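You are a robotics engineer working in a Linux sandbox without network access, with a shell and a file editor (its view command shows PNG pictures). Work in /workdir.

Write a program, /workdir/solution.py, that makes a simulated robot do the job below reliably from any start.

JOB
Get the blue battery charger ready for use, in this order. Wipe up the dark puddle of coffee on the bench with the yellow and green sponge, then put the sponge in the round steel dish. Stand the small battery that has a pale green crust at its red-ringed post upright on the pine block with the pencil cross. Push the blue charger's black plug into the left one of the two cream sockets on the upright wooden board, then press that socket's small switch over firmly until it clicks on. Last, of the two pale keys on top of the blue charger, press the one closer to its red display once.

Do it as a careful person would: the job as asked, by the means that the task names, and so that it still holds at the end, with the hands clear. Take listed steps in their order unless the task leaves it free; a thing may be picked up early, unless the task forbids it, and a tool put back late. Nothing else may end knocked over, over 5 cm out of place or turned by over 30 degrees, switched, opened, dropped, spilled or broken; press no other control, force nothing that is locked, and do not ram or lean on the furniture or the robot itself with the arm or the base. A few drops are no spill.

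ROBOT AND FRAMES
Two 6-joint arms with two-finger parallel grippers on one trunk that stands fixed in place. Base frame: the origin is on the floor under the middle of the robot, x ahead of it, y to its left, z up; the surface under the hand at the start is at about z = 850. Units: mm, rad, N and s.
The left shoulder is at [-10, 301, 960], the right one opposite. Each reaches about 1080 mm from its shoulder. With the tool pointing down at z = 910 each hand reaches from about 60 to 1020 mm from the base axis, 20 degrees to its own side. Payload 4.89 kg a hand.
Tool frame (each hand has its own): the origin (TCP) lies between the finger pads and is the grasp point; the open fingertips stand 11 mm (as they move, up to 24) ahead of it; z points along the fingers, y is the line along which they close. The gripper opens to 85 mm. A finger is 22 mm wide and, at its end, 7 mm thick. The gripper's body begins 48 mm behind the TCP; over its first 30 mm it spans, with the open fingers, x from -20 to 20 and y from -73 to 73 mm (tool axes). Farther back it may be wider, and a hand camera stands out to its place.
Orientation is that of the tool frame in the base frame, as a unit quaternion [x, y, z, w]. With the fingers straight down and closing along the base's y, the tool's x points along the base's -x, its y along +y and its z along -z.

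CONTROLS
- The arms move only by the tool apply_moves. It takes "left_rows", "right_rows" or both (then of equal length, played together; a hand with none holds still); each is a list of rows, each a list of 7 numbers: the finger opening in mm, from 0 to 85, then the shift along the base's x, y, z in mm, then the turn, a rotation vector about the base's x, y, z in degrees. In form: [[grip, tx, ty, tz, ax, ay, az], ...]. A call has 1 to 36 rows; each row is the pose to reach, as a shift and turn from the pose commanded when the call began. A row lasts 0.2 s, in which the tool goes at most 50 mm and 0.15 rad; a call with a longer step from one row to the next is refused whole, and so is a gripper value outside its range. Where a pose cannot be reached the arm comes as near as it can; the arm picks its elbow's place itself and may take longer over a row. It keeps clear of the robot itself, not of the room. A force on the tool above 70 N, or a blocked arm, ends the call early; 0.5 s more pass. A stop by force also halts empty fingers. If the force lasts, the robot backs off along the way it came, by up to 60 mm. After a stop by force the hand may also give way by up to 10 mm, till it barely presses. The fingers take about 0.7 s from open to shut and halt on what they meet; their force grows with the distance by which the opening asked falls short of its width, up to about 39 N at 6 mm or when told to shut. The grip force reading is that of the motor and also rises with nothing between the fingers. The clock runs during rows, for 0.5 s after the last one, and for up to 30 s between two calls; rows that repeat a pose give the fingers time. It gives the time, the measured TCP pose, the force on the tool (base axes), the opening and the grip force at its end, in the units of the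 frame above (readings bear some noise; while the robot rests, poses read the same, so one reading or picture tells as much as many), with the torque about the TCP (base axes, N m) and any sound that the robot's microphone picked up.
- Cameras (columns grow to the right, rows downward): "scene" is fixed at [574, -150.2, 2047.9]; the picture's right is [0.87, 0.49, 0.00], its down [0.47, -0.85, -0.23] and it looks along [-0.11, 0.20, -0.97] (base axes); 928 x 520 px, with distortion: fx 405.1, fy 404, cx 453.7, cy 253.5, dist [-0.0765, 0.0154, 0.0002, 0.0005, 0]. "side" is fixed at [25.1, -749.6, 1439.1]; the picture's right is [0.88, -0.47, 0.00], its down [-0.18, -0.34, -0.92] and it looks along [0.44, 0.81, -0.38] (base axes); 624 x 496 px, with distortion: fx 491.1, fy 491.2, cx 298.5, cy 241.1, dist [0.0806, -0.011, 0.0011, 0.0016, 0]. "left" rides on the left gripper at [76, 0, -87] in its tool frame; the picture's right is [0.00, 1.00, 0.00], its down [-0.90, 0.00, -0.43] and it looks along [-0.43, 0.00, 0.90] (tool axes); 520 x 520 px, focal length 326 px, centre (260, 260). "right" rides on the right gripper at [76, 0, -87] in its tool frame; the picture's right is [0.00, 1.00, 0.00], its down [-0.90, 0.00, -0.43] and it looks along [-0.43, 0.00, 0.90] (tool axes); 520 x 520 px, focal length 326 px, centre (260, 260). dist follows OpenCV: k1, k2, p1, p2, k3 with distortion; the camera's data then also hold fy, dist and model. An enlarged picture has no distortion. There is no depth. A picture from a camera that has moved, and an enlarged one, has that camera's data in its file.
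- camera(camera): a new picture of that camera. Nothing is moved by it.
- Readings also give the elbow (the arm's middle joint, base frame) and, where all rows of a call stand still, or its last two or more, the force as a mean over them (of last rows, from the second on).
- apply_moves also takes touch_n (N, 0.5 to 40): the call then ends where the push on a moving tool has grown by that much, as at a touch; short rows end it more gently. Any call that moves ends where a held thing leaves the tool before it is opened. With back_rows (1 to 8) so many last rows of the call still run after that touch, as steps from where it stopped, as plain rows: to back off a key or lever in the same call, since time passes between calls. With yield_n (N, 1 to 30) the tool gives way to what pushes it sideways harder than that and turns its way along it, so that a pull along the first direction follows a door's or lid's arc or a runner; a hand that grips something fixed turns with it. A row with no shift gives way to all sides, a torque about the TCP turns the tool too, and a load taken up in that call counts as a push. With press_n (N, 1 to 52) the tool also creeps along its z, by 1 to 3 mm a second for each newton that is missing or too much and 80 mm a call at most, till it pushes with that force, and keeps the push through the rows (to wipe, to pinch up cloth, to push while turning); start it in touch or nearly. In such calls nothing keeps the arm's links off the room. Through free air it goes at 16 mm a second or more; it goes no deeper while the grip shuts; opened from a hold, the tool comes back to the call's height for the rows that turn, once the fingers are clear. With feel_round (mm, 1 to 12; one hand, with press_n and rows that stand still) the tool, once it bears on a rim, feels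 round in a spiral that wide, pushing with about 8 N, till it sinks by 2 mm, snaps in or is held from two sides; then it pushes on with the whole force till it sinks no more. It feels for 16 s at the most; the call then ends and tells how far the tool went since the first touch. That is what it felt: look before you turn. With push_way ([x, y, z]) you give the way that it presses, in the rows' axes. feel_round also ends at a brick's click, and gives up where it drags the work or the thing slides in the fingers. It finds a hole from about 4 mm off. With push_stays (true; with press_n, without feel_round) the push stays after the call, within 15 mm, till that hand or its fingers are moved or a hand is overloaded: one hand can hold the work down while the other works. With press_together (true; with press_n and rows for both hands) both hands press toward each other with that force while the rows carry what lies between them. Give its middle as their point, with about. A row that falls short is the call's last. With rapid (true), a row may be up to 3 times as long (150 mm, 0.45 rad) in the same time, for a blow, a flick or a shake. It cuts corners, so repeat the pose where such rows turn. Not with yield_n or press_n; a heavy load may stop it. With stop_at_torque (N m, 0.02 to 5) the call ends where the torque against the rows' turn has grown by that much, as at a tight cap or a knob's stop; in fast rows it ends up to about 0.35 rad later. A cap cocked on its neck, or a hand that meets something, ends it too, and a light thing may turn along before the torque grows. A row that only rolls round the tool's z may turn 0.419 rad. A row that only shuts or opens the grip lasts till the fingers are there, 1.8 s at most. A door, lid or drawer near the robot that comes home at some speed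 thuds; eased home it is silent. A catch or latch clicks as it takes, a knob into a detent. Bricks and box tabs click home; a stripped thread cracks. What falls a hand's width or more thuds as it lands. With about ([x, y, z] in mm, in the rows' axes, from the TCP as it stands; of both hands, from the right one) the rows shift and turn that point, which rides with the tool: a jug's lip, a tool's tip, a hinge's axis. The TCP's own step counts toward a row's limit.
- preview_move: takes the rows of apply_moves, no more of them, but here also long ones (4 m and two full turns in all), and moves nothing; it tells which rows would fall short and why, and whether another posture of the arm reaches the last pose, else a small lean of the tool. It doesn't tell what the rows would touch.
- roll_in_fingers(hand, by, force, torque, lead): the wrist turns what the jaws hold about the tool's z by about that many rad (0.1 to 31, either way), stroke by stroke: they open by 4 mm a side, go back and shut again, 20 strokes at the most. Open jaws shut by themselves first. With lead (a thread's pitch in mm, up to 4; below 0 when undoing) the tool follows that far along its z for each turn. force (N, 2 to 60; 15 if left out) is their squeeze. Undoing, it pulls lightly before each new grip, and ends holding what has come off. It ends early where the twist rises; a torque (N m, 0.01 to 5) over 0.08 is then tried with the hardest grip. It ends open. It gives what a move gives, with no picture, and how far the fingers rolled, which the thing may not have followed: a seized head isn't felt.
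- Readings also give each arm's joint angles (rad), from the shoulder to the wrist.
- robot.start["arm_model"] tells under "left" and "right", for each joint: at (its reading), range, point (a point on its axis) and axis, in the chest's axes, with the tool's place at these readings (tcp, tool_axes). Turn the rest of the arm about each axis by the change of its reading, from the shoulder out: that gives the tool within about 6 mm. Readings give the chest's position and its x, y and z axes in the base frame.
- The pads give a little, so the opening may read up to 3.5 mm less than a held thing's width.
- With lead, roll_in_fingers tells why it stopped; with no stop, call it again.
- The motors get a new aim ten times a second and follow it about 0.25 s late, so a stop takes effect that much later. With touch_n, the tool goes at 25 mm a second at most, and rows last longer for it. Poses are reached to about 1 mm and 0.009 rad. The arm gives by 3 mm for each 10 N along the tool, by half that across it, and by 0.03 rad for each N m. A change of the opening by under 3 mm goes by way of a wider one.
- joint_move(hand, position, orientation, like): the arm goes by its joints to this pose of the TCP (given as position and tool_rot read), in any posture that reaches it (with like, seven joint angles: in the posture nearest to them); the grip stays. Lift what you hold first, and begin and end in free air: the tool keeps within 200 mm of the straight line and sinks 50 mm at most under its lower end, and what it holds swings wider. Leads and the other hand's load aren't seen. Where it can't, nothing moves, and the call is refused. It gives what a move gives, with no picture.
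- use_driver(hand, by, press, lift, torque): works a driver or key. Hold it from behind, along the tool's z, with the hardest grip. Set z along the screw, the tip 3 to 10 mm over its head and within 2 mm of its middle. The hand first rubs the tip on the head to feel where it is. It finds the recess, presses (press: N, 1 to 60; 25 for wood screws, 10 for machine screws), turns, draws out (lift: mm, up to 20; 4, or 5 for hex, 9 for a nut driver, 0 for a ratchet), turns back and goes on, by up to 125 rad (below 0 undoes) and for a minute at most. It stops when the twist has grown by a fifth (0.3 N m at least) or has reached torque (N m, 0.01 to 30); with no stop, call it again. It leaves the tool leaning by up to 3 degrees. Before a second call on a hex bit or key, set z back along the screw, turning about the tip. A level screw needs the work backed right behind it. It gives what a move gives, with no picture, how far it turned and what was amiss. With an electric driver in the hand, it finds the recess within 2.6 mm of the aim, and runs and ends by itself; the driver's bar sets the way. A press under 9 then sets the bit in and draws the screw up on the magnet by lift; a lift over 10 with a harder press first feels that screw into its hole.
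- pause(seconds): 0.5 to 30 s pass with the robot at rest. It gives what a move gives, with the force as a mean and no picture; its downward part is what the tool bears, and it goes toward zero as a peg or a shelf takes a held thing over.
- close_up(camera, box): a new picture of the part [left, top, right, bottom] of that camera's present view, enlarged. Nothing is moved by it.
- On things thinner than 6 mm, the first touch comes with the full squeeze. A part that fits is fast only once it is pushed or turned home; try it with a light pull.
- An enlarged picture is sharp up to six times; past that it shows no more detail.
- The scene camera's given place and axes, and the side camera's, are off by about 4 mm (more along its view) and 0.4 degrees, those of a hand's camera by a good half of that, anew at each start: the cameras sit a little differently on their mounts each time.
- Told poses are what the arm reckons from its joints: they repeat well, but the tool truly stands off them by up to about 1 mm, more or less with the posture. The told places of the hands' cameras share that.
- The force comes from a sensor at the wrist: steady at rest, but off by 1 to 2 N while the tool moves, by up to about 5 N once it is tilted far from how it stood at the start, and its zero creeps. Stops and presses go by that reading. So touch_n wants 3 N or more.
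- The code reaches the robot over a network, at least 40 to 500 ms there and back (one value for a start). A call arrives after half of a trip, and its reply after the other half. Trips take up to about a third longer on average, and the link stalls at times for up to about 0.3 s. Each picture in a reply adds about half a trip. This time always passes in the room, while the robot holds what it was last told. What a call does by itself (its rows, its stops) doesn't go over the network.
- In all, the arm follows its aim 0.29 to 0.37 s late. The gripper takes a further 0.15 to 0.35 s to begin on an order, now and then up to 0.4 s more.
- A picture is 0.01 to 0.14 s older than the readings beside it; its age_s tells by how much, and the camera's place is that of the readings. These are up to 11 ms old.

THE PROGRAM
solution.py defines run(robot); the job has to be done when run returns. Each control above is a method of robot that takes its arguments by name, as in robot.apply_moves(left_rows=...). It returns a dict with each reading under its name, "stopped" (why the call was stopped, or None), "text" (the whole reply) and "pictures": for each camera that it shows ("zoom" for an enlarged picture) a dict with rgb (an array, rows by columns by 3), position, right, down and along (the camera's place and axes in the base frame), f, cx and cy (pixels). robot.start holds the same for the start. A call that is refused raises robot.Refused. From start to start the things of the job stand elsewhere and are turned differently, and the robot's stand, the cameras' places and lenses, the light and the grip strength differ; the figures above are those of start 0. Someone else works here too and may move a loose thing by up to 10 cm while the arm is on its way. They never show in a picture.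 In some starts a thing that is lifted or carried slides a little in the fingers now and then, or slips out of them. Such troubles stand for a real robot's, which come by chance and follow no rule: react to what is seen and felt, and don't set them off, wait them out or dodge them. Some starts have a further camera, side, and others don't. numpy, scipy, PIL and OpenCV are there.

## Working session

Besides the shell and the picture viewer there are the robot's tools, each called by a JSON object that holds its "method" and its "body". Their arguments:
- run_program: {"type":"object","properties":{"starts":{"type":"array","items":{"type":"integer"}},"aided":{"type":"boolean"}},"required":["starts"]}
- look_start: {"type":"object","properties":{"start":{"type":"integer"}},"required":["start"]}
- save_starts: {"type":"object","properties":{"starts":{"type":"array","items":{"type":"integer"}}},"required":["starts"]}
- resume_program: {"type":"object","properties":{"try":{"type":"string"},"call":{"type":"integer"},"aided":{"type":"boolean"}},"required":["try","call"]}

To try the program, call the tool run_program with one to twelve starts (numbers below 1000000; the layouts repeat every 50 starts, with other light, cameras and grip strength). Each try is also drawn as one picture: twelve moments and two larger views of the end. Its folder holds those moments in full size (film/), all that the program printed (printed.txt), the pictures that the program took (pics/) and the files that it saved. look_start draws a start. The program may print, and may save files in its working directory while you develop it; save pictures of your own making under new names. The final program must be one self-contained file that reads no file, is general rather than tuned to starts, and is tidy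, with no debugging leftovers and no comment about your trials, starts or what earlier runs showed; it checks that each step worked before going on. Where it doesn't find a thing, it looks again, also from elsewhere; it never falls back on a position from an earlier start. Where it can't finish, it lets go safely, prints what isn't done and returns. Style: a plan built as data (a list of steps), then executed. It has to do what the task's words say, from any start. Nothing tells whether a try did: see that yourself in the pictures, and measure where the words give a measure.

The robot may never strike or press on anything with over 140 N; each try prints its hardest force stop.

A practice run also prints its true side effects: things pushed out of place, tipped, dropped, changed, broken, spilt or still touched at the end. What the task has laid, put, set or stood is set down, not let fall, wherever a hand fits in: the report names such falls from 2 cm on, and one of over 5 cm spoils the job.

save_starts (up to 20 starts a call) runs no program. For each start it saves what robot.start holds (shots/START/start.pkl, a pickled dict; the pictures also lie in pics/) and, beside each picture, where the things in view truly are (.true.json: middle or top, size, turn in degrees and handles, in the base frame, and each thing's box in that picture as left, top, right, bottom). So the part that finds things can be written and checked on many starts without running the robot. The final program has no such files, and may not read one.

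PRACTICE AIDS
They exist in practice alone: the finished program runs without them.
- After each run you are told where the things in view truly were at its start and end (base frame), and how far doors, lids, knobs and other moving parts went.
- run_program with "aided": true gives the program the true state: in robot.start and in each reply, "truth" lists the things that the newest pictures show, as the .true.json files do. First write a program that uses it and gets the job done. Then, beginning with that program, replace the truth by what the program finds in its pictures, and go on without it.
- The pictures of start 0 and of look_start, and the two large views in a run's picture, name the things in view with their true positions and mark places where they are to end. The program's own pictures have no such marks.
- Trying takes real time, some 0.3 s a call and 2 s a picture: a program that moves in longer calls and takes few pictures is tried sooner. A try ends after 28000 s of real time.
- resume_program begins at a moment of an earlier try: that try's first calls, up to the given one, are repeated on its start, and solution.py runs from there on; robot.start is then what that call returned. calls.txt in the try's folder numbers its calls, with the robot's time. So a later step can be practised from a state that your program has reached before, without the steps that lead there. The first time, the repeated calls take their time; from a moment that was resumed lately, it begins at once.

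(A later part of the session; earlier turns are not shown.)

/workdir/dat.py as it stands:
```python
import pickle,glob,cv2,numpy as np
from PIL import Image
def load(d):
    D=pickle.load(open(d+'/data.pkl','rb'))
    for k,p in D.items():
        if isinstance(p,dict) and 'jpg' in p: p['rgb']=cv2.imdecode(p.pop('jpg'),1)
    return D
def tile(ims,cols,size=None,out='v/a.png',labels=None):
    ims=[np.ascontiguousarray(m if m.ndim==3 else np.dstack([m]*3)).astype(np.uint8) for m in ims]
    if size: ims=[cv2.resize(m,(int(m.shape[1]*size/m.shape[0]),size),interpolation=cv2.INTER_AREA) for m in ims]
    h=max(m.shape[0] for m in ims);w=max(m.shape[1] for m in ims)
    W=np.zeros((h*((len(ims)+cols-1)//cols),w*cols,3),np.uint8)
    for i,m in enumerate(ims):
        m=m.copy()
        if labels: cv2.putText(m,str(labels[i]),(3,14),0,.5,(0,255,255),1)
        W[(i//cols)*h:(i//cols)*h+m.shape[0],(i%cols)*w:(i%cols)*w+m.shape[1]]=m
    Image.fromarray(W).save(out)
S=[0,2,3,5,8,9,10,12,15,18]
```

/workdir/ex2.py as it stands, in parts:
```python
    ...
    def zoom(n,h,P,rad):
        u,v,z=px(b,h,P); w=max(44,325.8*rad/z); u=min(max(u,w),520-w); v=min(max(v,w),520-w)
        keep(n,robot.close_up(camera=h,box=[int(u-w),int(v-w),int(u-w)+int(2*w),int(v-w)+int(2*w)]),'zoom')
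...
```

View /workdir/v/b.png

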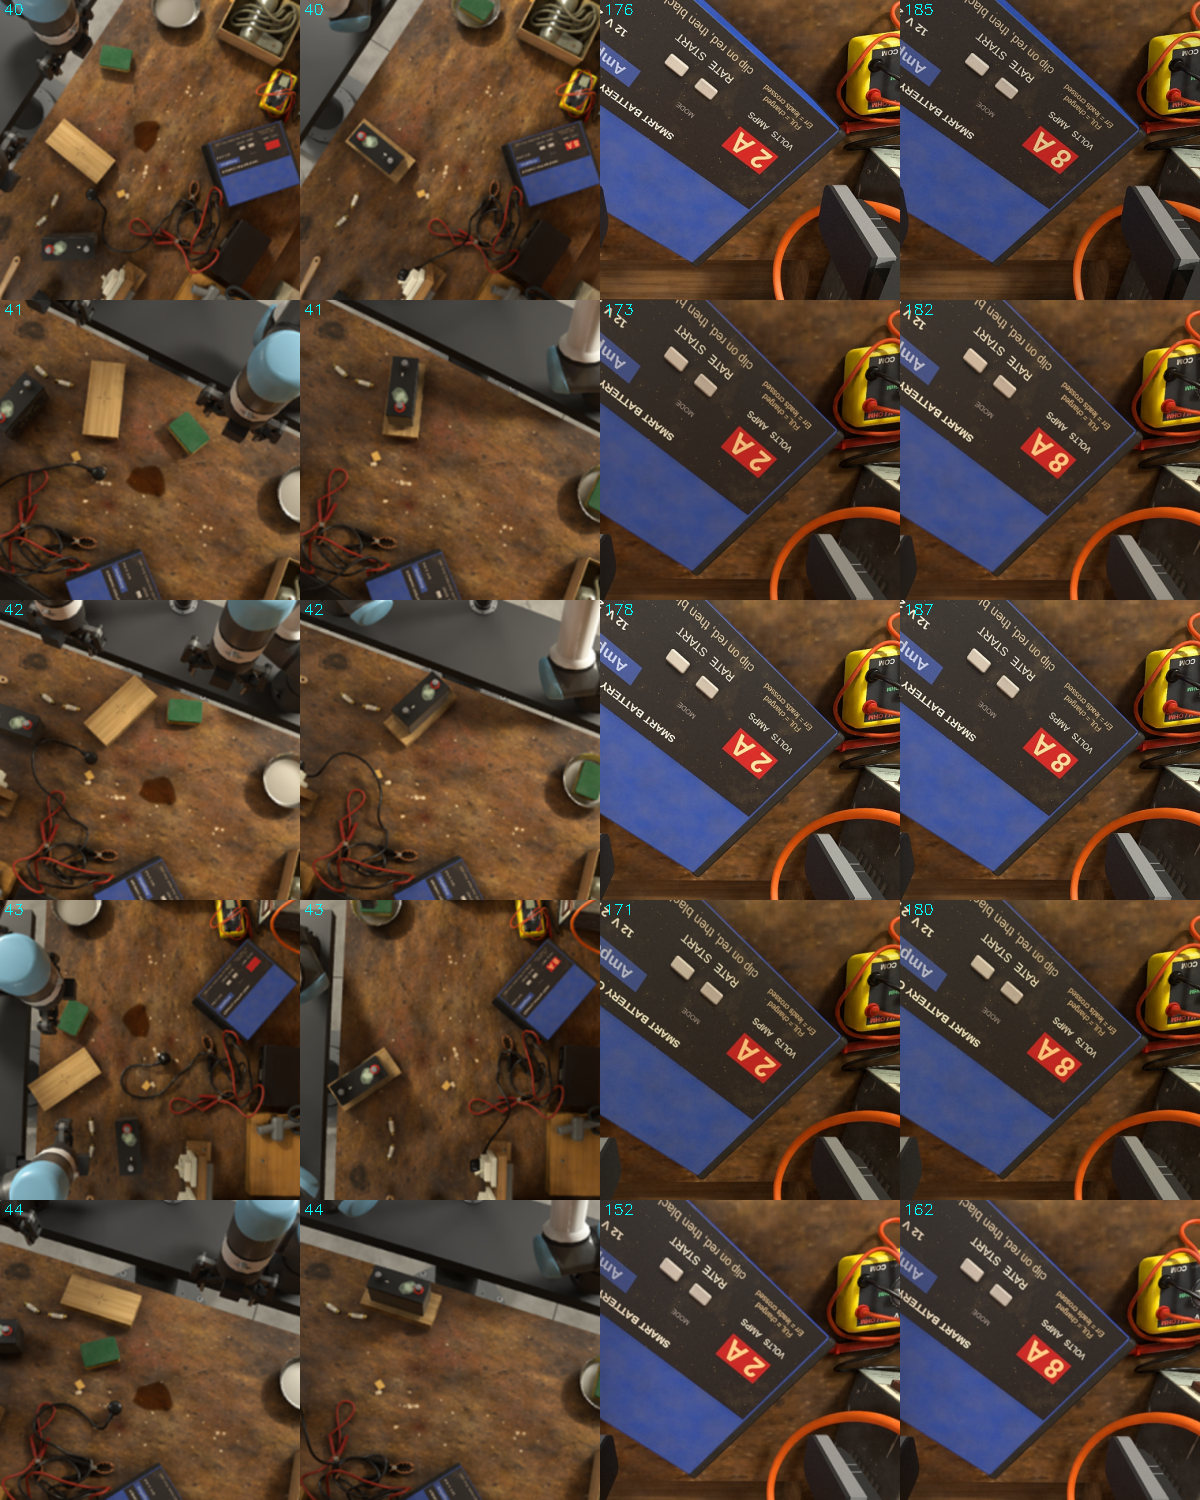

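View /workdir/v/a.png

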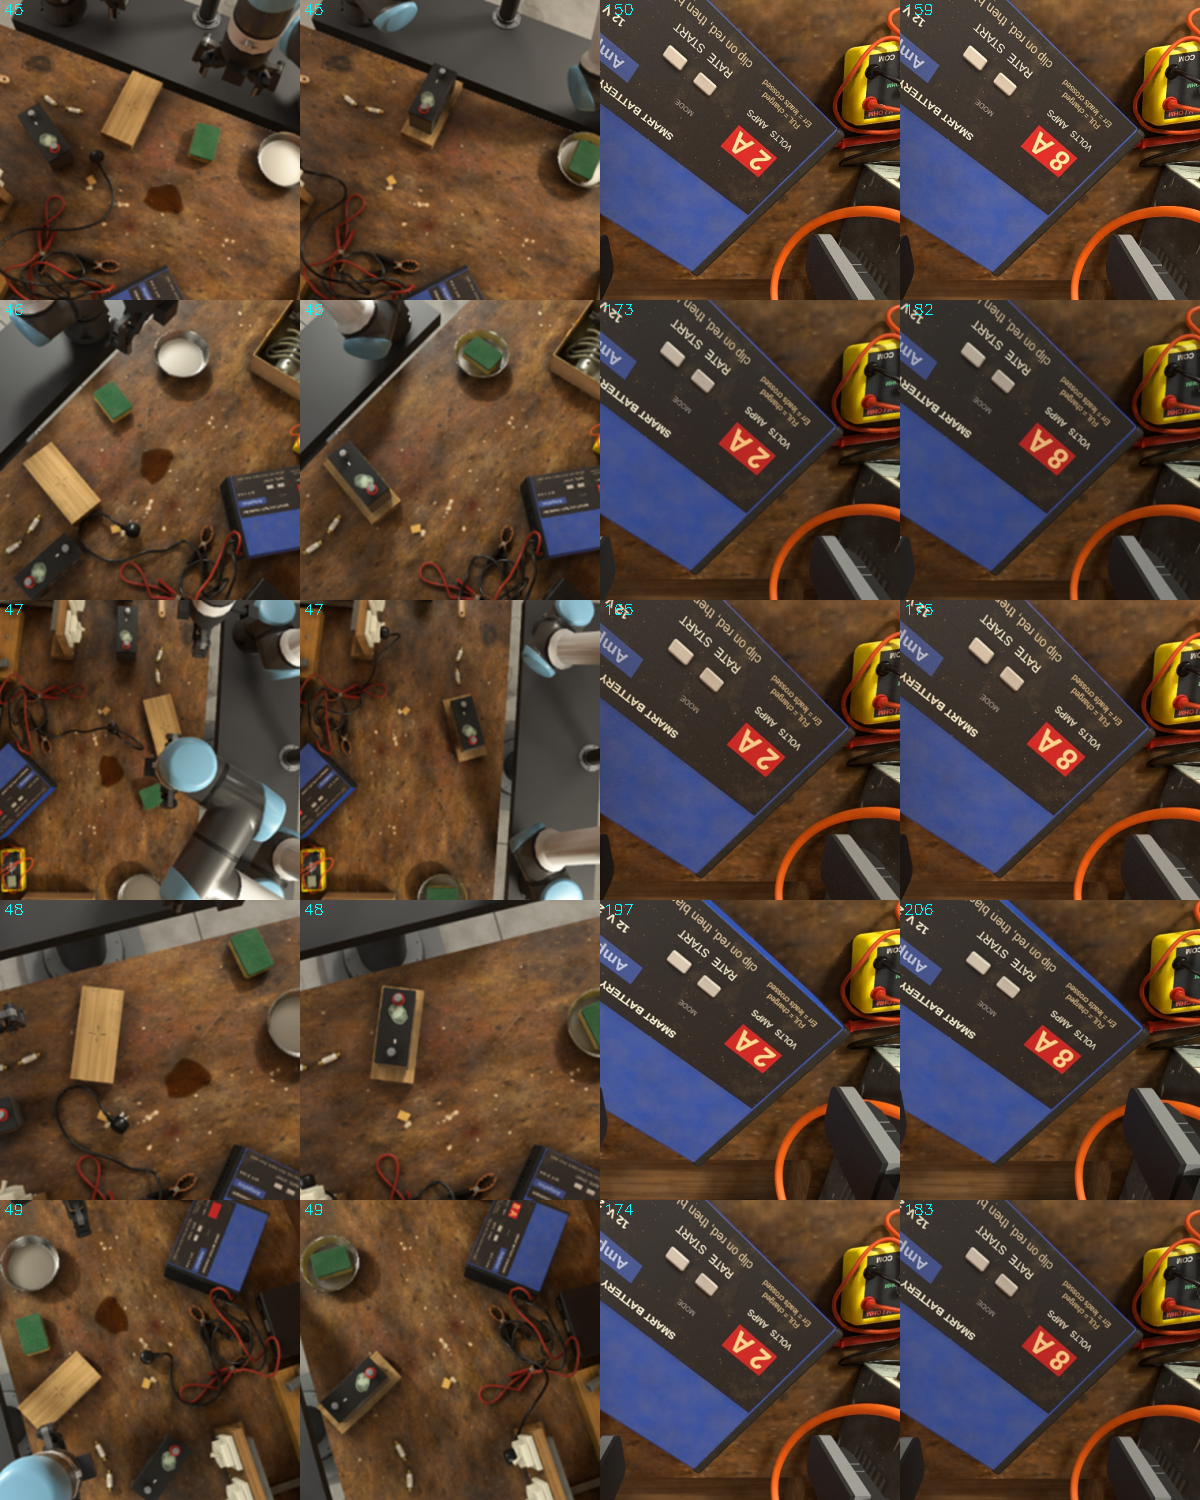

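{"method": "run_program", "body": {"starts": [439,489,400,401,402,403,404,405,406,407,408,409]}}

```text
start 439: the program ran to its end; ended at 313 s after 137 calls; force stops 0; side effects: none; picture: runs/031_start439/film.png
truly, at the start (base frame, mm): sponge middle [449.0, -9.0, 866.0]; steel parts dish middle [475.0, 371.0, 871.0], turned 104.0 degrees; gate battery middle [481.0, -232.0, 897.0], turned -80.0 degrees; marked pine block middle [319.0, 3.0, 867.0], turned 93.0 degrees; blue charger plug middle [547.0, 48.0, 871.0], turned 177.0 degrees; inner bench outlet middle [648.0, -250.0, 1003.0], turned -90.0 degrees; inner bench outlet switch middle [625.0, -245.0, 1033.0], turned to 0.0 degrees (shut 0.0, open 48.0); rate key middle [781.0, 274.0, 940.0], slid to -0.0 (shut 0.0, open 2.0); outer bench outlet switch middle [625.0, -345.0, 1033.0], turned to 0.0 degrees (shut 0.0, open 48.0); blue charger mains cord middle [673.0, 153.0, 910.0]; cartridge fuse middle [384.0, -170.0, 857.0], turned -80.0 degrees; cartridge fuse middle [384.0, -245.0, 857.0], turned -105.0 degrees
truly, at the end (base frame, mm): sponge middle [478.0, 367.0, 880.0]; steel parts dish middle [475.0, 371.0, 871.0], turned 104.0 degrees; gate battery middle [320.0, 3.0, 932.0], turned -87.0 degrees; marked pine block middle [319.0, 3.0, 867.0], turned 93.0 degrees; blue charger plug middle [626.0, -250.0, 979.0], turned -90.0 degrees; inner bench outlet middle [648.0, -250.0, 1003.0], turned -90.0 degrees; inner bench outlet switch middle [625.0, -255.0, 1033.0], turned to 48.0 degrees (shut 0.0, open 48.0); rate key middle [781.0, 274.0, 940.0], slid to -0.0 (shut 0.0, open 2.0); spray bottle trigger middle [275.0, -673.0, 1075.0], turned to -0.0 degrees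 (shut 0.0, open 20.0); outer bench outlet switch middle [625.0, -345.0, 1033.0], turned to 0.0 degrees (shut 0.0, open 48.0); wire brush middle [400.0, -500.0, 870.0], turned -85.0 degrees; alarm battery middle [510.0, -500.0, 897.0], turned -98.0 degrees; degreaser spray middle [275.0, -710.0, 985.0], turned -90.0 degrees; cartridge fuse middle [384.0, -245.0, 857.0], turned -105.0 degrees
truly, parts that move: inner bench outlet switch turns from 0 (shut) to 48 (open) degrees: 0 at the start, 0 to 48 on the way, 48 at the end; rate key slides from 0 (shut) to 2 (open) mm: -0 at the start, -0 to -0 on the way, -0 at the end; outer bench outlet switch turns from 0 (shut) to 48 (open) degrees: 0 at the start, 0 to 0 on the way, 0 at the end; start key slides from 0 (shut) to 2 (open) mm: -0 at the start, -0 to -0 on the way, -0 at the end; blue charger black clamp lever turns from 0 (shut) to 28 (open) degrees: -0 at the start, -0 to -0 on the way, -0 at the end; spray bottle trigger turns from 0 (shut) to 20 (open) degrees: -0 at the start, -0 to -0 on the way, -0 at the end; blue charger red clamp lever turns from 0 (shut) to 28 (open) degrees: -0 at the start, -0 to -0 on the way, -0 at the end; drill trigger slides from 0 (shut) to 7 (open) mm: -0 at the start, -0 to -0 on the way, -0 at the end
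The job is done.

start 489: the program ran to its end; ended at 418 s after 169 calls; force stops 0; side effects: none; picture: runs/031_start489/film.png
truly, at the start (base frame, mm): sponge middle [449.0, -9.0, 866.0]; steel parts dish middle [475.0, 371.0, 871.0], turned 104.0 degrees; gate battery middle [481.0, -232.0, 897.0], turned -80.0 degrees; marked pine block middle [319.0, 3.0, 867.0], turned 93.0 degrees; blue charger plug middle [547.0, 48.0, 871.0], turned 177.0 degrees; inner bench outlet middle [648.0, -250.0, 1003.0], turned -90.0 degrees; inner bench outlet switch middle [625.0, -245.0, 1033.0], turned to 0.0 degrees (shut 0.0, open 48.0); rate key middle [781.0, 274.0, 940.0], slid to -0.0 (shut 0.0, open 2.0); outer bench outlet switch middle [625.0, -345.0, 1033.0], turned to 0.0 degrees (shut 0.0, open 48.0); cartridge fuse middle [384.0, -170.0, 857.0], turned -80.0 degrees; cartridge fuse middle [384.0, -245.0, 857.0], turned -105.0 degrees; wood chip middle [543.0, -45.0, 852.0], turned -120.0 degrees
truly, at the end (base frame, mm): sponge middle [481.0, 366.0, 880.0]; steel parts dish middle [475.0, 371.0, 871.0], turned 104.0 degrees; gate battery middle [320.0, 4.0, 932.0], turned -87.0 degrees; marked pine block middle [319.0, 3.0, 867.0], turned 93.0 degrees; blue charger plug middle [626.0, -250.0, 979.0], turned -90.0 degrees; inner bench outlet middle [648.0, -250.0, 1003.0], turned -90.0 degrees; inner bench outlet switch middle [625.0, -255.0, 1033.0], turned to 48.0 degrees (shut 0.0, open 48.0); rate key middle [781.0, 274.0, 940.0], slid to -0.0 (shut 0.0, open 2.0); outer bench outlet switch middle [625.0, -345.0, 1033.0], turned to 0.0 degrees (shut 0.0, open 48.0); wire brush middle [400.0, -500.0, 870.0], turned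 -85.0 degrees; alarm battery middle [510.0, -500.0, 897.0], turned -98.0 degrees; degreaser spray middle [275.0, -710.0, 985.0], turned -90.0 degrees; cartridge fuse middle [384.0, -245.0, 857.0], turned -105.0 degrees
truly, parts that move: inner bench outlet switch turns from 0 (shut) to 48 (open) degrees: 0 at the start, 0 to 48 on the way, 48 at the end; rate key slides from 0 (shut) to 2 (open) mm: -0 at the start, -0 to -0 on the way, -0 at the end; outer bench outlet switch turns from 0 (shut) to 48 (open) degrees: 0 at the start, 0 to 0 on the way, 0 at the end; start key slides from 0 (shut) to 2 (open) mm: -0 at the start, -0 to -0 on the way, -0 at the end; blue charger black clamp lever turns from 0 (shut) to 28 (open) degrees: -0 at the start, -0 to -0 on the way, -0 at the end; blue charger red clamp lever turns from 0 (shut) to 28 (open) degrees: -0 at the start, -0 to -0 on the way, -0 at the end; drill trigger slides from 0 (shut) to 7 (open) mm: -0 at the start, -0 to -0 on the way, -0 at the end; multimeter dial turns from 0 (shut) to 180 (open) degrees: 0 at the start, 0 to 0 on the way, 0 at the end
The job is done.

start 400: the program ran to its end; ended at 365 s after 160 calls; force stops 0; side effects: none; picture: runs/031_start400/film.png
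truly, at the start (base frame, mm): sponge middle [437.0, -55.0, 866.0]; steel parts dish middle [299.0, 405.0, 871.0], turned 95.0 degrees; gate battery middle [464.0, -241.0, 897.0], turned -94.0 degrees; marked pine block middle [269.0, -74.0, 867.0], turned -105.0 degrees; blue charger plug middle [578.0, -167.0, 872.0], turned -9.0 degrees; inner bench outlet middle [648.0, -300.0, 1003.0], turned -90.0 degrees; inner bench outlet switch middle [625.0, -295.0, 1033.0], turned to 0.0 degrees (shut 0.0, open 48.0); rate key middle [781.0, 224.0, 940.0], slid to -0.0 (shut 0.0, open 2.0); outer bench outlet switch middle [625.0, -395.0, 1033.0], turned to 0.0 degrees (shut 0.0, open 48.0); cartridge fuse middle [384.0, -220.0, 857.0], turned -80.0 degrees; cartridge fuse middle [384.0, -295.0, 857.0], turned -105.0 degrees
truly, at the end (base frame, mm): sponge middle [304.0, 406.0, 880.0]; steel parts dish middle [299.0, 405.0, 871.0], turned 95.0 degrees; gate battery middle [268.0, -78.0, 932.0], turned -105.0 degrees; marked pine block middle [269.0, -74.0, 867.0], turned -105.0 degrees; blue charger plug middle [626.0, -300.0, 979.0], turned -90.0 degrees; inner bench outlet middle [648.0, -300.0, 1003.0], turned -90.0 degrees; inner bench outlet switch middle [625.0, -305.0, 1033.0], turned to 48.0 degrees (shut 0.0, open 48.0); rate key middle [781.0, 224.0, 940.0], slid to -0.0 (shut 0.0, open 2.0); spray bottle trigger middle [275.0, -723.0, 1075.0], turned to -0.0 degrees (shut 0.0, open 20.0); outer bench outlet switch middle [625.0, -395.0, 1033.0], turned to 0.0 degrees (shut 0.0, open 48.0); alarm battery middle [510.0, -550.0, 897.0], turned -98.0 degrees; wire brush middle [400.0, -550.0, 870.0], turned -85.0 degrees; cartridge fuse middle [384.0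, -295.0, 857.0], turned -105.0 degrees
truly, parts that move: inner bench outlet switch turns from 0 (shut) to 48 (open) degrees: 0 at the start, 0 to 48 on the way, 48 at the end; rate key slides from 0 (shut) to 2 (open) mm: -0 at the start, -0 to -0 on the way, -0 at the end; outer bench outlet switch turns from 0 (shut) to 48 (open) degrees: 0 at the start, 0 to 0 on the way, 0 at the end; spray bottle trigger turns from 0 (shut) to 20 (open) degrees: -0 at the start, -0 to -0 on the way, -0 at the end; drill trigger slides from 0 (shut) to 7 (open) mm: -0 at the start, -0 to -0 on the way, -0 at the end; drill chuck turns from 0 (shut) to 360 (open) degrees: 0 at the start, 0 to 0 on the way, 0 at the end; start key slides from 0 (shut) to 2 (open) mm: -0 at the start, -0 to -0 on the way, -0 at the end; blue charger black clamp lever turns from 0 (shut) to 28 (open) degrees: -0 at the start, -0 to -0 on the way, -0 at the end
The job is done.

start 401: the program ran to its end; ended at 312 s after 137 calls; force stops 0; side effects: none; picture: runs/031_start401/film.png
truly, at the start (base frame, mm): sponge middle [292.0, 88.0, 866.0]; steel parts dish middle [397.0, 247.0, 871.0], turned 4.0 degrees; gate battery middle [500.0, -292.0, 897.0], turned -120.0 degrees; marked pine block middle [334.0, -85.0, 867.0], turned 143.0 degrees; blue charger plug middle [499.0, -99.0, 871.0], turned -163.0 degrees; inner bench outlet middle [648.0, -300.0, 1003.0], turned -90.0 degrees; inner bench outlet switch middle [625.0, -295.0, 1033.0], turned to 0.0 degrees (shut 0.0, open 48.0); rate key middle [781.0, 224.0, 940.0], slid to -0.0 (shut 0.0, open 2.0); outer bench outlet switch middle [625.0, -395.0, 1033.0], turned to 0.0 degrees (shut 0.0, open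 48.0); cartridge fuse middle [384.0, -220.0, 857.0], turned -80.0 degrees; cartridge fuse middle [384.0, -295.0, 857.0], turned -105.0 degrees
truly, at the end (base frame, mm): sponge middle [400.0, 248.0, 880.0]; steel parts dish middle [397.0, 247.0, 871.0], turned 4.0 degrees; gate battery middle [332.0, -85.0, 932.0], turned -38.0 degrees; marked pine block middle [334.0, -85.0, 867.0], turned 143.0 degrees; blue charger plug middle [626.0, -300.0, 979.0], turned -90.0 degrees; inner bench outlet middle [648.0, -300.0, 1003.0], turned -90.0 degrees; inner bench outlet switch middle [625.0, -305.0, 1033.0], turned to 48.0 degrees (shut 0.0, open 48.0); rate key middle [781.0, 224.0, 940.0], slid to -0.0 (shut 0.0, open 2.0); spray bottle trigger middle [275.0, -723.0, 1075.0], turned to -0.0 degrees (shut 0.0, open 20.0); outer bench outlet switch middle [625.0, -395.0, 1033.0], turned to 0.0 degrees (shut 0.0, open 48.0); alarm battery middle [510.0, -550.0, 897.0], turned -98.0 degrees; wire brush middle [400.0, -550.0, 870.0], turned -85.0 degrees; cartridge fuse middle [384.0, -295.0, 857.0], turned -105.0 degrees
truly, parts that move: inner bench outlet switch turns from 0 (shut) to 48 (open) degrees: 0 at the start, 0 to 48 on the way, 48 at the end; rate key slides from 0 (shut) to 2 (open) mm: -0 at the start, -0 to -0 on the way, -0 at the end; outer bench outlet switch turns from 0 (shut) to 48 (open) degrees: 0 at the start, 0 to 0 on the way, 0 at the end; start key slides from 0 (shut) to 2 (open) mm: -0 at the start, -0 to -0 on the way, -0 at the end; blue charger black clamp lever turns from 0 (shut) to 28 (open) degrees: -0 at the start, -0 to -0 on the way, -0 at the end; blue charger red clamp lever turns from 0 (shut) to 28 (open) degrees: -0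 at the start, -0 to -0 on the way, -0 at the end; drill trigger slides from 0 (shut) to 7 (open) mm: -0 at the start, -0 to -0 on the way, -0 at the end; spray bottle trigger turns from 0 (shut) to 20 (open) degrees: -0 at the start, -0 to -0 on the way, -0 at the end
The job is done.

start 402: the program ran to its end; ended at 376 s after 151 calls; force stops 0; side effects: none; picture: runs/031_start402/film.png
truly, at the start (base frame, mm): sponge middle [388.0, 167.0, 866.0]; steel parts dish middle [297.0, 355.0, 871.0], turned -24.0 degrees; gate battery middle [510.0, -270.0, 897.0], turned -119.0 degrees; marked pine block middle [396.0, -12.0, 867.0], turned -141.0 degrees; blue charger plug middle [554.0, -91.0, 871.0], turned 135.0 degrees; inner bench outlet middle [648.0, -250.0, 1003.0], turned -90.0 degrees; inner bench outlet switch middle [625.0, -245.0, 1033.0], turned to 0.0 degrees (shut 0.0, open 48.0); rate key middle [781.0, 274.0, 940.0], slid to -0.0 (shut 0.0, open 2.0); outer bench outlet switch middle [625.0, -345.0, 1033.0], turned to 0.0 degrees (shut 0.0, open 48.0); cartridge fuse middle [384.0, -245.0, 857.0], turned -105.0 degrees; cartridge fuse middle [384.0, -170.0, 857.0], turned -80.0 degrees
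truly, at the end (base frame, mm): sponge middle [302.0, 351.0, 880.0]; steel parts dish middle [297.0, 355.0, 871.0], turned -24.0 degrees; gate battery middle [393.0, -19.0, 932.0], turned -141.0 degrees; marked pine block middle [392.0, -19.0, 867.0], turned -141.0 degrees; blue charger plug middle [626.0, -250.0, 979.0], turned -90.0 degrees; inner bench outlet middle [648.0, -250.0, 1003.0], turned -90.0 degrees; inner bench outlet switch middle [625.0, -255.0, 1033.0], turned to 48.0 degrees (shut 0.0, open 48.0); rate key middle [781.0, 274.0, 940.0], slid to -0.0 (shut 0.0, open 2.0); outer bench outlet switch middle [625.0, -345.0, 1033.0], turned to 0.0 degrees (shut 0.0, open 48.0); wire brush middle [400.0, -500.0, 870.0], turned -85.0 degrees; alarm battery middle [510.0, -500.0, 897.0], turned -98.0 degrees; degreaser spray middle [275.0, -710.0, 985.0], turned -90.0 degrees; cartridge fuse middle [384.0, -245.0, 857.0], turned -105.0 degrees
truly, parts that move: inner bench outlet switch turns from 0 (shut) to 48 (open) degrees: 0 at the start, 0 to 48 on the way, 48 at the end; rate key slides from 0 (shut) to 2 (open) mm: -0 at the start, -0 to -0 on the way, -0 at the end; outer bench outlet switch turns from 0 (shut) to 48 (open) degrees: 0 at the start, 0 to 0 on the way, 0 at the end; drill trigger slides from 0 (shut) to 7 (open) mm: -0 at the start, -0 to -0 on the way, -0 at the end; start key slides from 0 (shut) to 2 (open) mm: -0 at the start, -0 to -0 on the way, -0 at the end; blue charger black clamp lever turns from 0 (shut) to 28 (open) degrees: -0 at the start, -0 to -0 on the way, -0 at the end; blue charger red clamp lever turns from 0 (shut) to 28 (open) degrees: -0 at the start, -0 to -0 on the way, -0 at the end; multimeter dial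 turns from 0 (shut) to 180 (open) degrees: 0 at the start, 0 to 0 on the way, 0 at the end
The job is done.

start 403: the program ran to its end; ended at 371 s after 152 calls; force stops 0; side effects: none; picture: runs/031_start403/film.png
truly, at the start (base frame, mm): sponge middle [284.0, 411.0, 866.0]; steel parts dish middle [448.0, 388.0, 871.0], turned 100.0 degrees; gate battery middle [495.0, -240.0, 897.0], turned -87.0 degrees; marked pine block middle [370.0, -23.0, 867.0], turned 0.0 degrees; blue charger plug middle [553.0, 86.0, 871.0], turned 165.0 degrees; inner bench outlet middle [648.0, -200.0, 1003.0], turned -90.0 degrees; inner bench outlet switch middle [625.0, -195.0, 1033.0], turned to 0.0 degrees (shut 0.0, open 48.0); rate key middle [781.0, 324.0, 940.0], slid to -0.0 (shut 0.0, open 2.0); start key middle [764.0, 303.0, 940.0], slid to -0.0 (shut 0.0, open 2.0); blue charger mains cord middle [700.0, 186.0, 921.0]; outer bench outlet switch middle [625.0, -295.0, 1033.0], turned to 0.0 degrees (shut 0.0, open 48.0)
truly, at the end (base frame, mm): sponge middle [453.0, 390.0, 880.0]; steel parts dish middle [448.0, 388.0, 871.0], turned 100.0 degrees; gate battery middle [371.0, -22.0, 932.0], turned 0.0 degrees; marked pine block middle [370.0, -23.0, 867.0], turned 0.0 degrees; blue charger plug middle [626.0, -200.0, 979.0], turned -90.0 degrees; inner bench outlet middle [648.0, -200.0, 1003.0], turned -90.0 degrees; inner bench outlet switch middle [625.0, -205.0, 1033.0], turned to 48.0 degrees (shut 0.0, open 48.0); rate key middle [781.0, 324.0, 940.0], slid to -0.0 (shut 0.0, open 2.0); spray bottle trigger middle [275.0, -623.0, 1075.0], turned to -0.0 degrees (shut 0.0, open 20.0); outer bench outlet switch middle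 [625.0, -295.0, 1033.0], turned to 0.0 degrees (shut 0.0, open 48.0); wire brush middle [400.0, -450.0, 870.0], turned -85.0 degrees; alarm battery middle [510.0, -450.0, 897.0], turned -98.0 degrees; degreaser spray middle [275.0, -660.0, 985.0], turned -90.0 degrees
truly, parts that move: inner bench outlet switch turns from 0 (shut) to 48 (open) degrees: 0 at the start, 0 to 48 on the way, 48 at the end; rate key slides from 0 (shut) to 2 (open) mm: -0 at the start, -0 to -0 on the way, -0 at the end; start key slides from 0 (shut) to 2 (open) mm: -0 at the start, -0 to -0 on the way, -0 at the end; outer bench outlet switch turns from 0 (shut) to 48 (open) degrees: 0 at the start, 0 to 0 on the way, 0 at the end; spray bottle trigger turns from 0 (shut) to 20 (open) degrees: -0 at the start, -0 to -0 on the way, -0 at the end; blue charger black clamp lever turns from 0 (shut) to 28 (open) degrees: -0 at the start, -0 to -0 on the way, -0 at the end; blue charger red clamp lever turns from 0 (shut) to 28 (open) degrees: -0 at the start, -0 to -0 on the way, -0 at the end; multimeter dial turns from 0 (shut) to 180 (open) degrees: 0 at the start, 0 to 0 on the way, 0 at the end
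Trying to stand the battery on the block: the right hand was stopped on its way: stopped in row 6 (right hand): the held thing left the tool; the commanded pose is now the measured one.
The job is done.

start 404: the program ran to its end; ended at 323 s after 145 calls; force stops 0; side effects: none; picture: runs/031_start404/film.png
truly, at the start (base frame, mm): sponge middle [463.0, -65.0, 866.0]; steel parts dish middle [343.0, 400.0, 871.0], turned 2.0 degrees; gate battery middle [521.0, -253.0, 897.0], turned 68.0 degrees; marked pine block middle [360.0, -70.0, 867.0], turned -90.0 degrees; blue charger plug middle [579.0, -98.0, 871.0], turned 130.0 degrees; inner bench outlet middle [698.0, -250.0, 1003.0], turned -90.0 degrees; inner bench outlet switch middle [675.0, -245.0, 1033.0], turned to 0.0 degrees (shut 0.0, open 48.0); rate key middle [831.0, 274.0, 940.0], slid to -0.0 (shut 0.0, open 2.0)
truly, at the end (base frame, mm): sponge middle [346.0, 400.0, 880.0]; steel parts dish middle [343.0, 400.0, 871.0], turned 2.0 degrees; gate battery middle [362.0, -71.0, 932.0], turned 90.0 degrees; marked pine block middle [360.0, -70.0, 867.0], turned -90.0 degrees; blue charger plug middle [676.0, -250.0, 979.0], turned -90.0 degrees; inner bench outlet middle [698.0, -250.0, 1003.0], turned -90.0 degrees; inner bench outlet switch middle [675.0, -255.0, 1033.0], turned to 48.0 degrees (shut 0.0, open 48.0); rate key middle [831.0, 274.0, 940.0], slid to -0.0 (shut 0.0, open 2.0); spray bottle trigger middle [325.0, -673.0, 1075.0], turned to -0.0 degrees (shut 0.0, open 20.0); outer bench outlet switch middle [675.0, -345.0, 1033.0], turned to 0.0 degrees (shut 0.0, open 48.0); wire brush middle [450.0, -500.0, 870.0], turned -85.0 degrees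; alarm battery middle [560.0, -500.0, 897.0], turned -98.0 degrees; degreaser spray middle [325.0, -710.0, 985.0], turned -90.0 degrees; cartridge fuse middle [434.0, -245.0, 857.0], turned -105.0 degrees
truly, parts that move: inner bench outlet switch turns from 0 (shut) to 48 (open) degrees: 0 at the start, 0 to 48 on the way, 48 at the end; rate key slides from 0 (shut) to 2 (open) mm: -0 at the start, -0 to -0 on the way, -0 at the end; outer bench outlet switch turns from 0 (shut) to 48 (open) degrees: 0 at the start, 0 to 0 on the way, 0 at the end; spray bottle trigger turns from 0 (shut) to 20 (open) degrees: -0 at the start, -0 to -0 on the way, -0 at the end; start key slides from 0 (shut) to 2 (open) mm: -0 at the start, -0 to -0 on the way, -0 at the end; blue charger black clamp lever turns from 0 (shut) to 28 (open) degrees: -0 at the start, -0 to -0 on the way, -0 at the end; blue charger red clamp lever turns from 0 (shut) to 28 (open) degrees: -0 at the start, -0 to -0 on the way, -0 at the end; drill trigger slides from 0 (shut) to 7 (open) mm: -0 at the start, -0 to -0 on the way, -0 at the end
The job is done.

start 405: the program ran to its end; ended at 350 s after 157 calls; force stops 0; side effects: none; picture: runs/031_start405/film.png
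truly, at the start (base frame, mm): sponge middle [314.0, 263.0, 866.0]; steel parts dish middle [338.0, 556.0, 871.0], turned -62.0 degrees; gate battery middle [495.0, -240.0, 897.0], turned -87.0 degrees; marked pine block middle [301.0, 17.0, 867.0], turned -16.0 degrees; blue charger plug middle [552.0, 73.0, 869.0], turned -62.0 degrees; inner bench outlet middle [648.0, -200.0, 1003.0], turned -90.0 degrees; inner bench outlet switch middle [625.0, -195.0, 1033.0], turned to 0.0 degrees (shut 0.0, open 48.0); rate key middle [781.0, 324.0, 940.0], slid to -0.0 (shut 0.0, open 2.0); outer bench outlet switch middle [625.0, -295.0, 1033.0], turned to 0.0 degrees (shut 0.0, open 48.0); cartridge fuse middle [384.0, -120.0, 857.0], turned -80.0 degrees; cartridge fuse middle [384.0, -195.0, 857.0], turned -105.0 degrees; wood chip middle [543.0, 5.0, 852.0], turned -120.0 degrees
truly, at the end (base frame, mm): sponge middle [345.0, 556.0, 880.0]; steel parts dish middle [338.0, 556.0, 871.0], turned -62.0 degrees; gate battery middle [306.0, 16.0, 932.0], turned -16.0 degrees; marked pine block middle [301.0, 17.0, 867.0], turned -16.0 degrees; blue charger plug middle [626.0, -200.0, 979.0], turned -91.0 degrees; inner bench outlet middle [648.0, -200.0, 1003.0], turned -90.0 degrees; inner bench outlet switch middle [625.0, -205.0, 1033.0], turned to 48.0 degrees (shut 0.0, open 48.0); rate key middle [781.0, 324.0, 940.0], slid to -0.0 (shut 0.0, open 2.0); spray bottle trigger middle [275.0, -623.0, 1075.0], turned to -0.0 degrees (shut 0.0, open 20.0); outer bench outlet switch middle [625.0, -295.0, 1033.0], turned to 0.0 degrees (shut 0.0, open 48.0); wire brush middle [400.0, -450.0, 870.0], turned -85.0 degrees; alarm battery middle [510.0, -450.0, 897.0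], turned -98.0 degrees; degreaser spray middle [275.0, -660.0, 985.0], turned -90.0 degrees
truly, parts that move: inner bench outlet switch turns from 0 (shut) to 48 (open) degrees: 0 at the start, 0 to 48 on the way, 48 at the end; rate key slides from 0 (shut) to 2 (open) mm: -0 at the start, -0 to -0 on the way, -0 at the end; outer bench outlet switch turns from 0 (shut) to 48 (open) degrees: 0 at the start, 0 to 0 on the way, 0 at the end; spray bottle trigger turns from 0 (shut) to 20 (open) degrees: -0 at the start, -0 to -0 on the way, -0 at the end; start key slides from 0 (shut) to 2 (open) mm: -0 at the start, -0 to -0 on the way, -0 at the end; blue charger black clamp lever turns from 0 (shut) to 28 (open) degrees: -0 at the start, -0 to -0 on the way, -0 at the end; blue charger red clamp lever turns from 0 (shut) to 28 (open) degrees: -0 at the start, -0 to -0 on the way, -0 at the end; drill chuck turns from 0 (shut) to 360 (open) degrees: 0 at the start, 0 to 0 on the way, 0 at the end
The job is done.

start 406: the program ran to its end; ended at 305 s after 143 calls; force stops 0; side effects: none; picture: runs/031_start406/film.png
truly, at the start (base frame, mm): sponge middle [260.0, 322.0, 866.0]; steel parts dish middle [398.0, 499.0, 871.0], turned 4.0 degrees; gate battery middle [479.0, -206.0, 897.0], turned 93.0 degrees; marked pine block middle [302.0, 49.0, 867.0], turned -145.0 degrees; blue charger plug middle [539.0, 23.0, 871.0], turned 118.0 degrees; inner bench outlet middle [648.0, -250.0, 1003.0], turned -90.0 degrees; inner bench outlet switch middle [625.0, -245.0, 1033.0], turned to 0.0 degrees (shut 0.0, open 48.0); rate key middle [781.0, 274.0, 940.0], slid to -0.0 (shut 0.0, open 2.0); cartridge fuse middle [384.0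, -170.0, 857.0], turned -80.0 degrees; outer bench outlet switch middle [625.0, -345.0, 1033.0], turned to 0.0 degrees (shut 0.0, open 48.0); cartridge fuse middle [384.0, -245.0, 857.0], turned -105.0 degrees; wood chip middle [543.0, -45.0, 852.0], turned -120.0 degrees
truly, at the end (base frame, mm): sponge middle [400.0, 498.0, 880.0]; steel parts dish middle [398.0, 499.0, 871.0], turned 4.0 degrees; gate battery middle [300.0, 48.0, 932.0], turned 36.0 degrees; marked pine block middle [302.0, 49.0, 867.0], turned -145.0 degrees; blue charger plug middle [626.0, -250.0, 979.0], turned -90.0 degrees; inner bench outlet middle [648.0, -250.0, 1003.0], turned -90.0 degrees; inner bench outlet switch middle [625.0, -255.0, 1033.0], turned to 48.0 degrees (shut 0.0, open 48.0); rate key middle [781.0, 274.0, 940.0], slid to -0.0 (shut 0.0, open 2.0); spray bottle trigger middle [275.0, -673.0, 1075.0], turned to -0.0 degrees (shut 0.0, open 20.0); outer bench outlet switch middle [625.0, -345.0, 1033.0], turned to 0.0 degrees (shut 0.0, open 48.0); wire brush middle [400.0, -500.0, 870.0], turned -85.0 degrees; alarm battery middle [510.0, -500.0, 897.0], turned -98.0 degrees; degreaser spray middle [275.0, -710.0, 985.0], turned -90.0 degrees; cartridge fuse middle [384.0, -245.0, 857.0], turned -105.0 degrees
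truly, parts that move: inner bench outlet switch turns from 0 (shut) to 48 (open) degrees: 0 at the start, 0 to 48 on the way, 48 at the end; rate key slides from 0 (shut) to 2 (open) mm: -0 at the start, -0 to -0 on the way, -0 at the end; outer bench outlet switch turns from 0 (shut) to 48 (open) degrees: 0 at the start, 0 to 0 on the way, 0 at the end; start key slides from 0 (shut) to 2 (open) mm: -0 at the start, -0 to -0 on the way, -0 at the end; blue charger black clamp lever turns from 0 (shut) to 28 (open) degrees: -0 at the start, -0 to -0 on the way, -0 at the end; blue charger red clamp lever turns from 0 (shut) to 28 (open) degrees: -0 at the start, -0 to -0 on the way, -0 at the end; drill trigger slides from 0 (shut) to 7 (open) mm: -0 at the start, -0 to -0 on the way, -0 at the end; drill chuck turns from 0 (shut) to 360 (open) degrees: 0 at the start, 0 to 0 on the way, 0 at the end
The job is done.

start 407: the program ran to its end; ended at 319 s after 143 calls; force stops 0; side effects: none; picture: runs/031_start407/film.png
truly, at the start (base frame, mm): sponge middle [324.0, 211.0, 866.0]; steel parts dish middle [377.0, 418.0, 871.0], turned -135.0 degrees; gate battery middle [495.0, -177.0, 897.0], turned 69.0 degrees; marked pine block middle [369.0, 19.0, 867.0], turned -24.0 degrees; blue charger plug middle [558.0, 88.0, 871.0], turned 46.0 degrees; inner bench outlet middle [648.0, -200.0, 1003.0], turned -90.0 degrees; inner bench outlet switch middle [625.0, -195.0, 1033.0], turned to 0.0 degrees (shut 0.0, open 48.0); rate key middle [781.0, 324.0, 940.0], slid to -0.0 (shut 0.0, open 2.0); outer bench outlet switch middle [625.0, -295.0, 1033.0], turned to 0.0 degrees (shut 0.0, open 48.0); cartridge fuse middle [384.0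, -195.0, 857.0], turned -105.0 degrees; cartridge fuse middle [384.0, -120.0, 857.0], turned -80.0 degrees; wood chip middle [543.0, 5.0, 852.0], turned -120.0 degrees
truly, at the end (base frame, mm): sponge middle [380.0, 418.0, 880.0]; steel parts dish middle [377.0, 418.0, 871.0], turned -135.0 degrees; gate battery middle [371.0, 18.0, 932.0], turned 156.0 degrees; marked pine block middle [369.0, 19.0, 867.0], turned -24.0 degrees; blue charger plug middle [625.0, -200.0, 979.0], turned -90.0 degrees; inner bench outlet middle [648.0, -200.0, 1003.0], turned -90.0 degrees; inner bench outlet switch middle [625.0, -205.0, 1033.0], turned to 48.0 degrees (shut 0.0, open 48.0); rate key middle [781.0, 324.0, 940.0], slid to -0.0 (shut 0.0, open 2.0); spray bottle trigger middle [275.0, -623.0, 1075.0], turned to -0.0 degrees (shut 0.0, open 20.0); outer bench outlet switch middle [625.0, -295.0, 1033.0], turned to 0.0 degrees (shut 0.0, open 48.0); wire brush middle [400.0, -450.0, 870.0], turned -85.0 degrees; alarm battery middle [510.0, -450.0, 897.0], turned -98.0 degrees; degreaser spray middle [275.0, -660.0, 985.0], turned -90.0 degrees
truly, parts that move: inner bench outlet switch turns from 0 (shut) to 48 (open) degrees: 0 at the start, 0 to 48 on the way, 48 at the end; rate key slides from 0 (shut) to 2 (open) mm: -0 at the start, -0 to -0 on the way, -0 at the end; outer bench outlet switch turns from 0 (shut) to 48 (open) degrees: 0 at the start, 0 to 0 on the way, 0 at the end; spray bottle trigger turns from 0 (shut) to 20 (open) degrees: -0 at the start, -0 to -0 on the way, -0 at the end; start key slides from 0 (shut) to 2 (open) mm: -0 at the start, -0 to -0 on the way, -0 at the end; blue charger black clamp lever turns from 0 (shut) to 28 (open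) degrees: -0 at the start, -0 to -0 on the way, -0 at the end; blue charger red clamp lever turns from 0 (shut) to 28 (open) degrees: -0 at the start, -0 to -0 on the way, -0 at the end; drill trigger slides from 0 (shut) to 7 (open) mm: -0 at the start, -0 to -0 on the way, -0 at the end
The job is done.

start 408: the program ran to its end; ended at 371 s after 144 calls; force stops 0; side effects: none; picture: runs/031_start408/film.png
truly, at the start (base frame, mm): sponge middle [394.0, 221.0, 866.0]; steel parts dish middle [315.0, 524.0, 871.0], turned 143.0 degrees; gate battery middle [496.0, -120.0, 897.0], turned -104.0 degrees; marked pine block middle [332.0, 61.0, 867.0], turned -154.0 degrees; blue charger plug middle [498.0, 4.0, 871.0], turned 176.0 degrees; inner bench outlet middle [648.0, -200.0, 1003.0], turned -90.0 degrees; inner bench outlet switch middle [625.0, -195.0, 1033.0], turned to 0.0 degrees (shut 0.0, open 48.0); rate key middle [781.0, 324.0, 940.0], slid to -0.0 (shut 0.0, open 2.0); outer bench outlet switch middle [625.0, -295.0, 1033.0], turned to 0.0 degrees (shut 0.0, open 48.0); cartridge fuse middle [384.0, -120.0, 857.0], turned -80.0 degrees; cartridge fuse middle [384.0, -195.0, 857.0], turned -105.0 degrees
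truly, at the end (base frame, mm): sponge middle [317.0, 524.0, 880.0]; steel parts dish middle [315.0, 524.0, 871.0], turned 143.0 degrees; gate battery middle [330.0, 60.0, 932.0], turned -154.0 degrees; marked pine block middle [332.0, 61.0, 867.0], turned -153.0 degrees; blue charger plug middle [626.0, -200.0, 979.0], turned -90.0 degrees; inner bench outlet middle [648.0, -200.0, 1003.0], turned -90.0 degrees; inner bench outlet switch middle [625.0, -205.0, 1033.0], turned to 48.0 degrees (shut 0.0, open 48.0); rate key middle [781.0, 324.0, 940.0], slid to -0.0 (shut 0.0, open 2.0); spray bottle trigger middle [275.0, -623.0, 1075.0], turned to -0.0 degrees (shut 0.0, open 20.0); outer bench outlet switch middle [625.0, -295.0, 1033.0], turned to 0.0 degrees (shut 0.0, open 48.0); wire brush middle [400.0, -450.0, 870.0], turned -85.0 degrees; alarm battery middle [510.0, -450.0, 897.0], turned -98.0 degrees; degreaser spray middle [275.0, -660.0, 985.0], turned -90.0 degrees
truly, parts that move: inner bench outlet switch turns from 0 (shut) to 48 (open) degrees: 0 at the start, 0 to 48 on the way, 48 at the end; rate key slides from 0 (shut) to 2 (open) mm: -0 at the start, -0 to -0 on the way, -0 at the end; outer bench outlet switch turns from 0 (shut) to 48 (open) degrees: 0 at the start, 0 to 0 on the way, 0 at the end; spray bottle trigger turns from 0 (shut) to 20 (open) degrees: -0 at the start, -0 to -0 on the way, -0 at the end; drill trigger slides from 0 (shut) to 7 (open) mm: -0 at the start, -0 to -0 on the way, -0 at the end; start key slides from 0 (shut) to 2 (open) mm: -0 at the start, -0 to -0 on the way, -0 at the end; blue charger black clamp lever turns from 0 (shut) to 28 (open) degrees: -0 at the start, -0 to -0 on the way, -0 at the end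; blue charger red clamp lever turns from 0 (shut) to 28 (open) degrees: -0 at the start, -0 to -0 on the way, -0 at the end
The job is done.

start 409: the program ran to its end; ended at 338 s after 143 calls; force stops 0; side effects: none; picture: runs/031_start409/film.png
truly, at the start (base frame, mm): sponge middle [446.0, -70.0, 866.0]; steel parts dish middle [477.0, 260.0, 871.0], turned -162.0 degrees; gate battery middle [505.0, -275.0, 897.0], turned -66.0 degrees; marked pine block middle [287.0, -61.0, 867.0], turned 114.0 degrees; blue charger plug middle [542.0, -42.0, 871.0], turned 150.0 degrees; inner bench outlet middle [648.0, -300.0, 1003.0], turned -90.0 degrees; inner bench outlet switch middle [625.0, -295.0, 1033.0], turned to 0.0 degrees (shut 0.0, open 48.0); rate key middle [781.0, 224.0, 940.0], slid to -0.0 (shut 0.0, open 2.0); outer bench outlet switch middle [625.0, -395.0, 1033.0], turned to 0.0 degrees (shut 0.0, open 48.0); blue charger mains cord middle [698.0, 90.0, 917.0]; cartridge fuse middle [384.0, -220.0, 857.0], turned -80.0 degrees; cartridge fuse middle [384.0, -295.0, 857.0], turned -105.0 degrees; start key middle [764.0, 203.0, 940.0], slid to -0.0 (shut 0.0, open 2.0)
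truly, at the end (base frame, mm): sponge middle [482.0, 259.0, 880.0]; steel parts dish middle [477.0, 260.0, 871.0], turned -162.0 degrees; gate battery middle [286.0, -57.0, 932.0], turned -66.0 degrees; marked pine block middle [287.0, -61.0, 867.0], turned 114.0 degrees; blue charger plug middle [626.0, -300.0, 979.0], turned -90.0 degrees; inner bench outlet middle [648.0, -300.0, 1003.0], turned -90.0 degrees; inner bench outlet switch middle [625.0, -305.0, 1033.0], turned to 48.0 degrees (shut 0.0, open 48.0); rate key middle [781.0, 224.0, 940.0], slid to -0.0 (shut 0.0, open 2.0); spray bottle trigger middle [275.0, -723.0, 1075.0], turned to -0.0 degrees (shut 0.0, open 20.0); outer bench outlet switch middle [625.0, -395.0, 1033.0], turned to 0.0 degrees (shut 0.0, open 48.0); alarm battery middle [510.0, -550.0, 897.0], turned -98.0 degrees; wire brush middle [400.0, -550.0, 870.0], turned -85.0 degrees; cartridge fuse middle [384.0, -295.0, 857.0], turned -105.0 degrees
truly, parts that move: inner bench outlet switch turns from 0 (shut) to 48 (open) degrees: 0 at the start, 0 to 48 on the way, 48 at the end; rate key slides from 0 (shut) to 2 (open) mm: -0 at the start, -0 to -0 on the way, -0 at the end; outer bench outlet switch turns from 0 (shut) to 48 (open) degrees: 0 at the start, 0 to 0 on the way, 0 at the end; start key slides from 0 (shut) to 2 (open) mm: -0 at the start, -0 to -0 on the way, -0 at the end; blue charger black clamp lever turns from 0 (shut) to 28 (open) degrees: -0 at the start, -0 to -0 on the way, -0 at the end; spray bottle trigger turns from 0 (shut) to 20 (open) degrees: -0 at the start, -0 to -0 on the way, -0 at the end; blue charger red clamp lever turns from 0 (shut) to 28 (open) degrees: -0 at the start, -0 to -0 on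 the way, -0 at the end; multimeter dial turns from 0 (shut) to 180 (open) degrees: 0 at the start, 0 to 0 on the way, 0 at the end
The job is done.
```

```bash
cd /workdir; md5sum solution.py solution_022.py; cat > endcheck.py <<'E'
# usage: endcheck.py RUNPREFIX... : per try, start and end of the bench (scene film) and the last two zooms
import sys,glob
from dat import *
ims=[];lab=[]
for r in [d for a in sys.argv[1:] for d in sorted(glob.glob(f'runs/{a}*'))]:
    fs=sorted(glob.glob(r+'/film/*.png'))
    for f in (fs[0],fs[-1]):
        im=np.array(Image.open(f).convert('RGB')); ims.append(cv2.resize(im[70:330,190:450],(330,330),interpolation=cv2.INTER_CUBIC)); lab.append(r.split('start')[1])
    z=[cv2.resize(np.array(Image.open(f).convert('RGB'))[100:420,100:420],(165,165),interpolation=cv2.INTER_AREA) for f in sorted(glob.glob(r+'/pics/*zoom.png'))[-2:]]
    ims[-1]=np.hstack([ims[-2],ims[-1],np.vstack(z)]); del ims[-2], lab[-2]
tile(ims,2,240,labels=lab)
E
python endcheck.py 031_; cat runs/031_start403/printed.txt
```

```text
70d0efd0dca1d321bbfd3e70a72f38d1  solution.py
70d0efd0dca1d321bbfd3e70a72f38d1  solution_022.py
Trying to stand the battery on the block: the right hand was stopped on its way: stopped in row 6 (right hand): the held thing left the tool; the commanded pose is now the measured one.
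The job is done.
```

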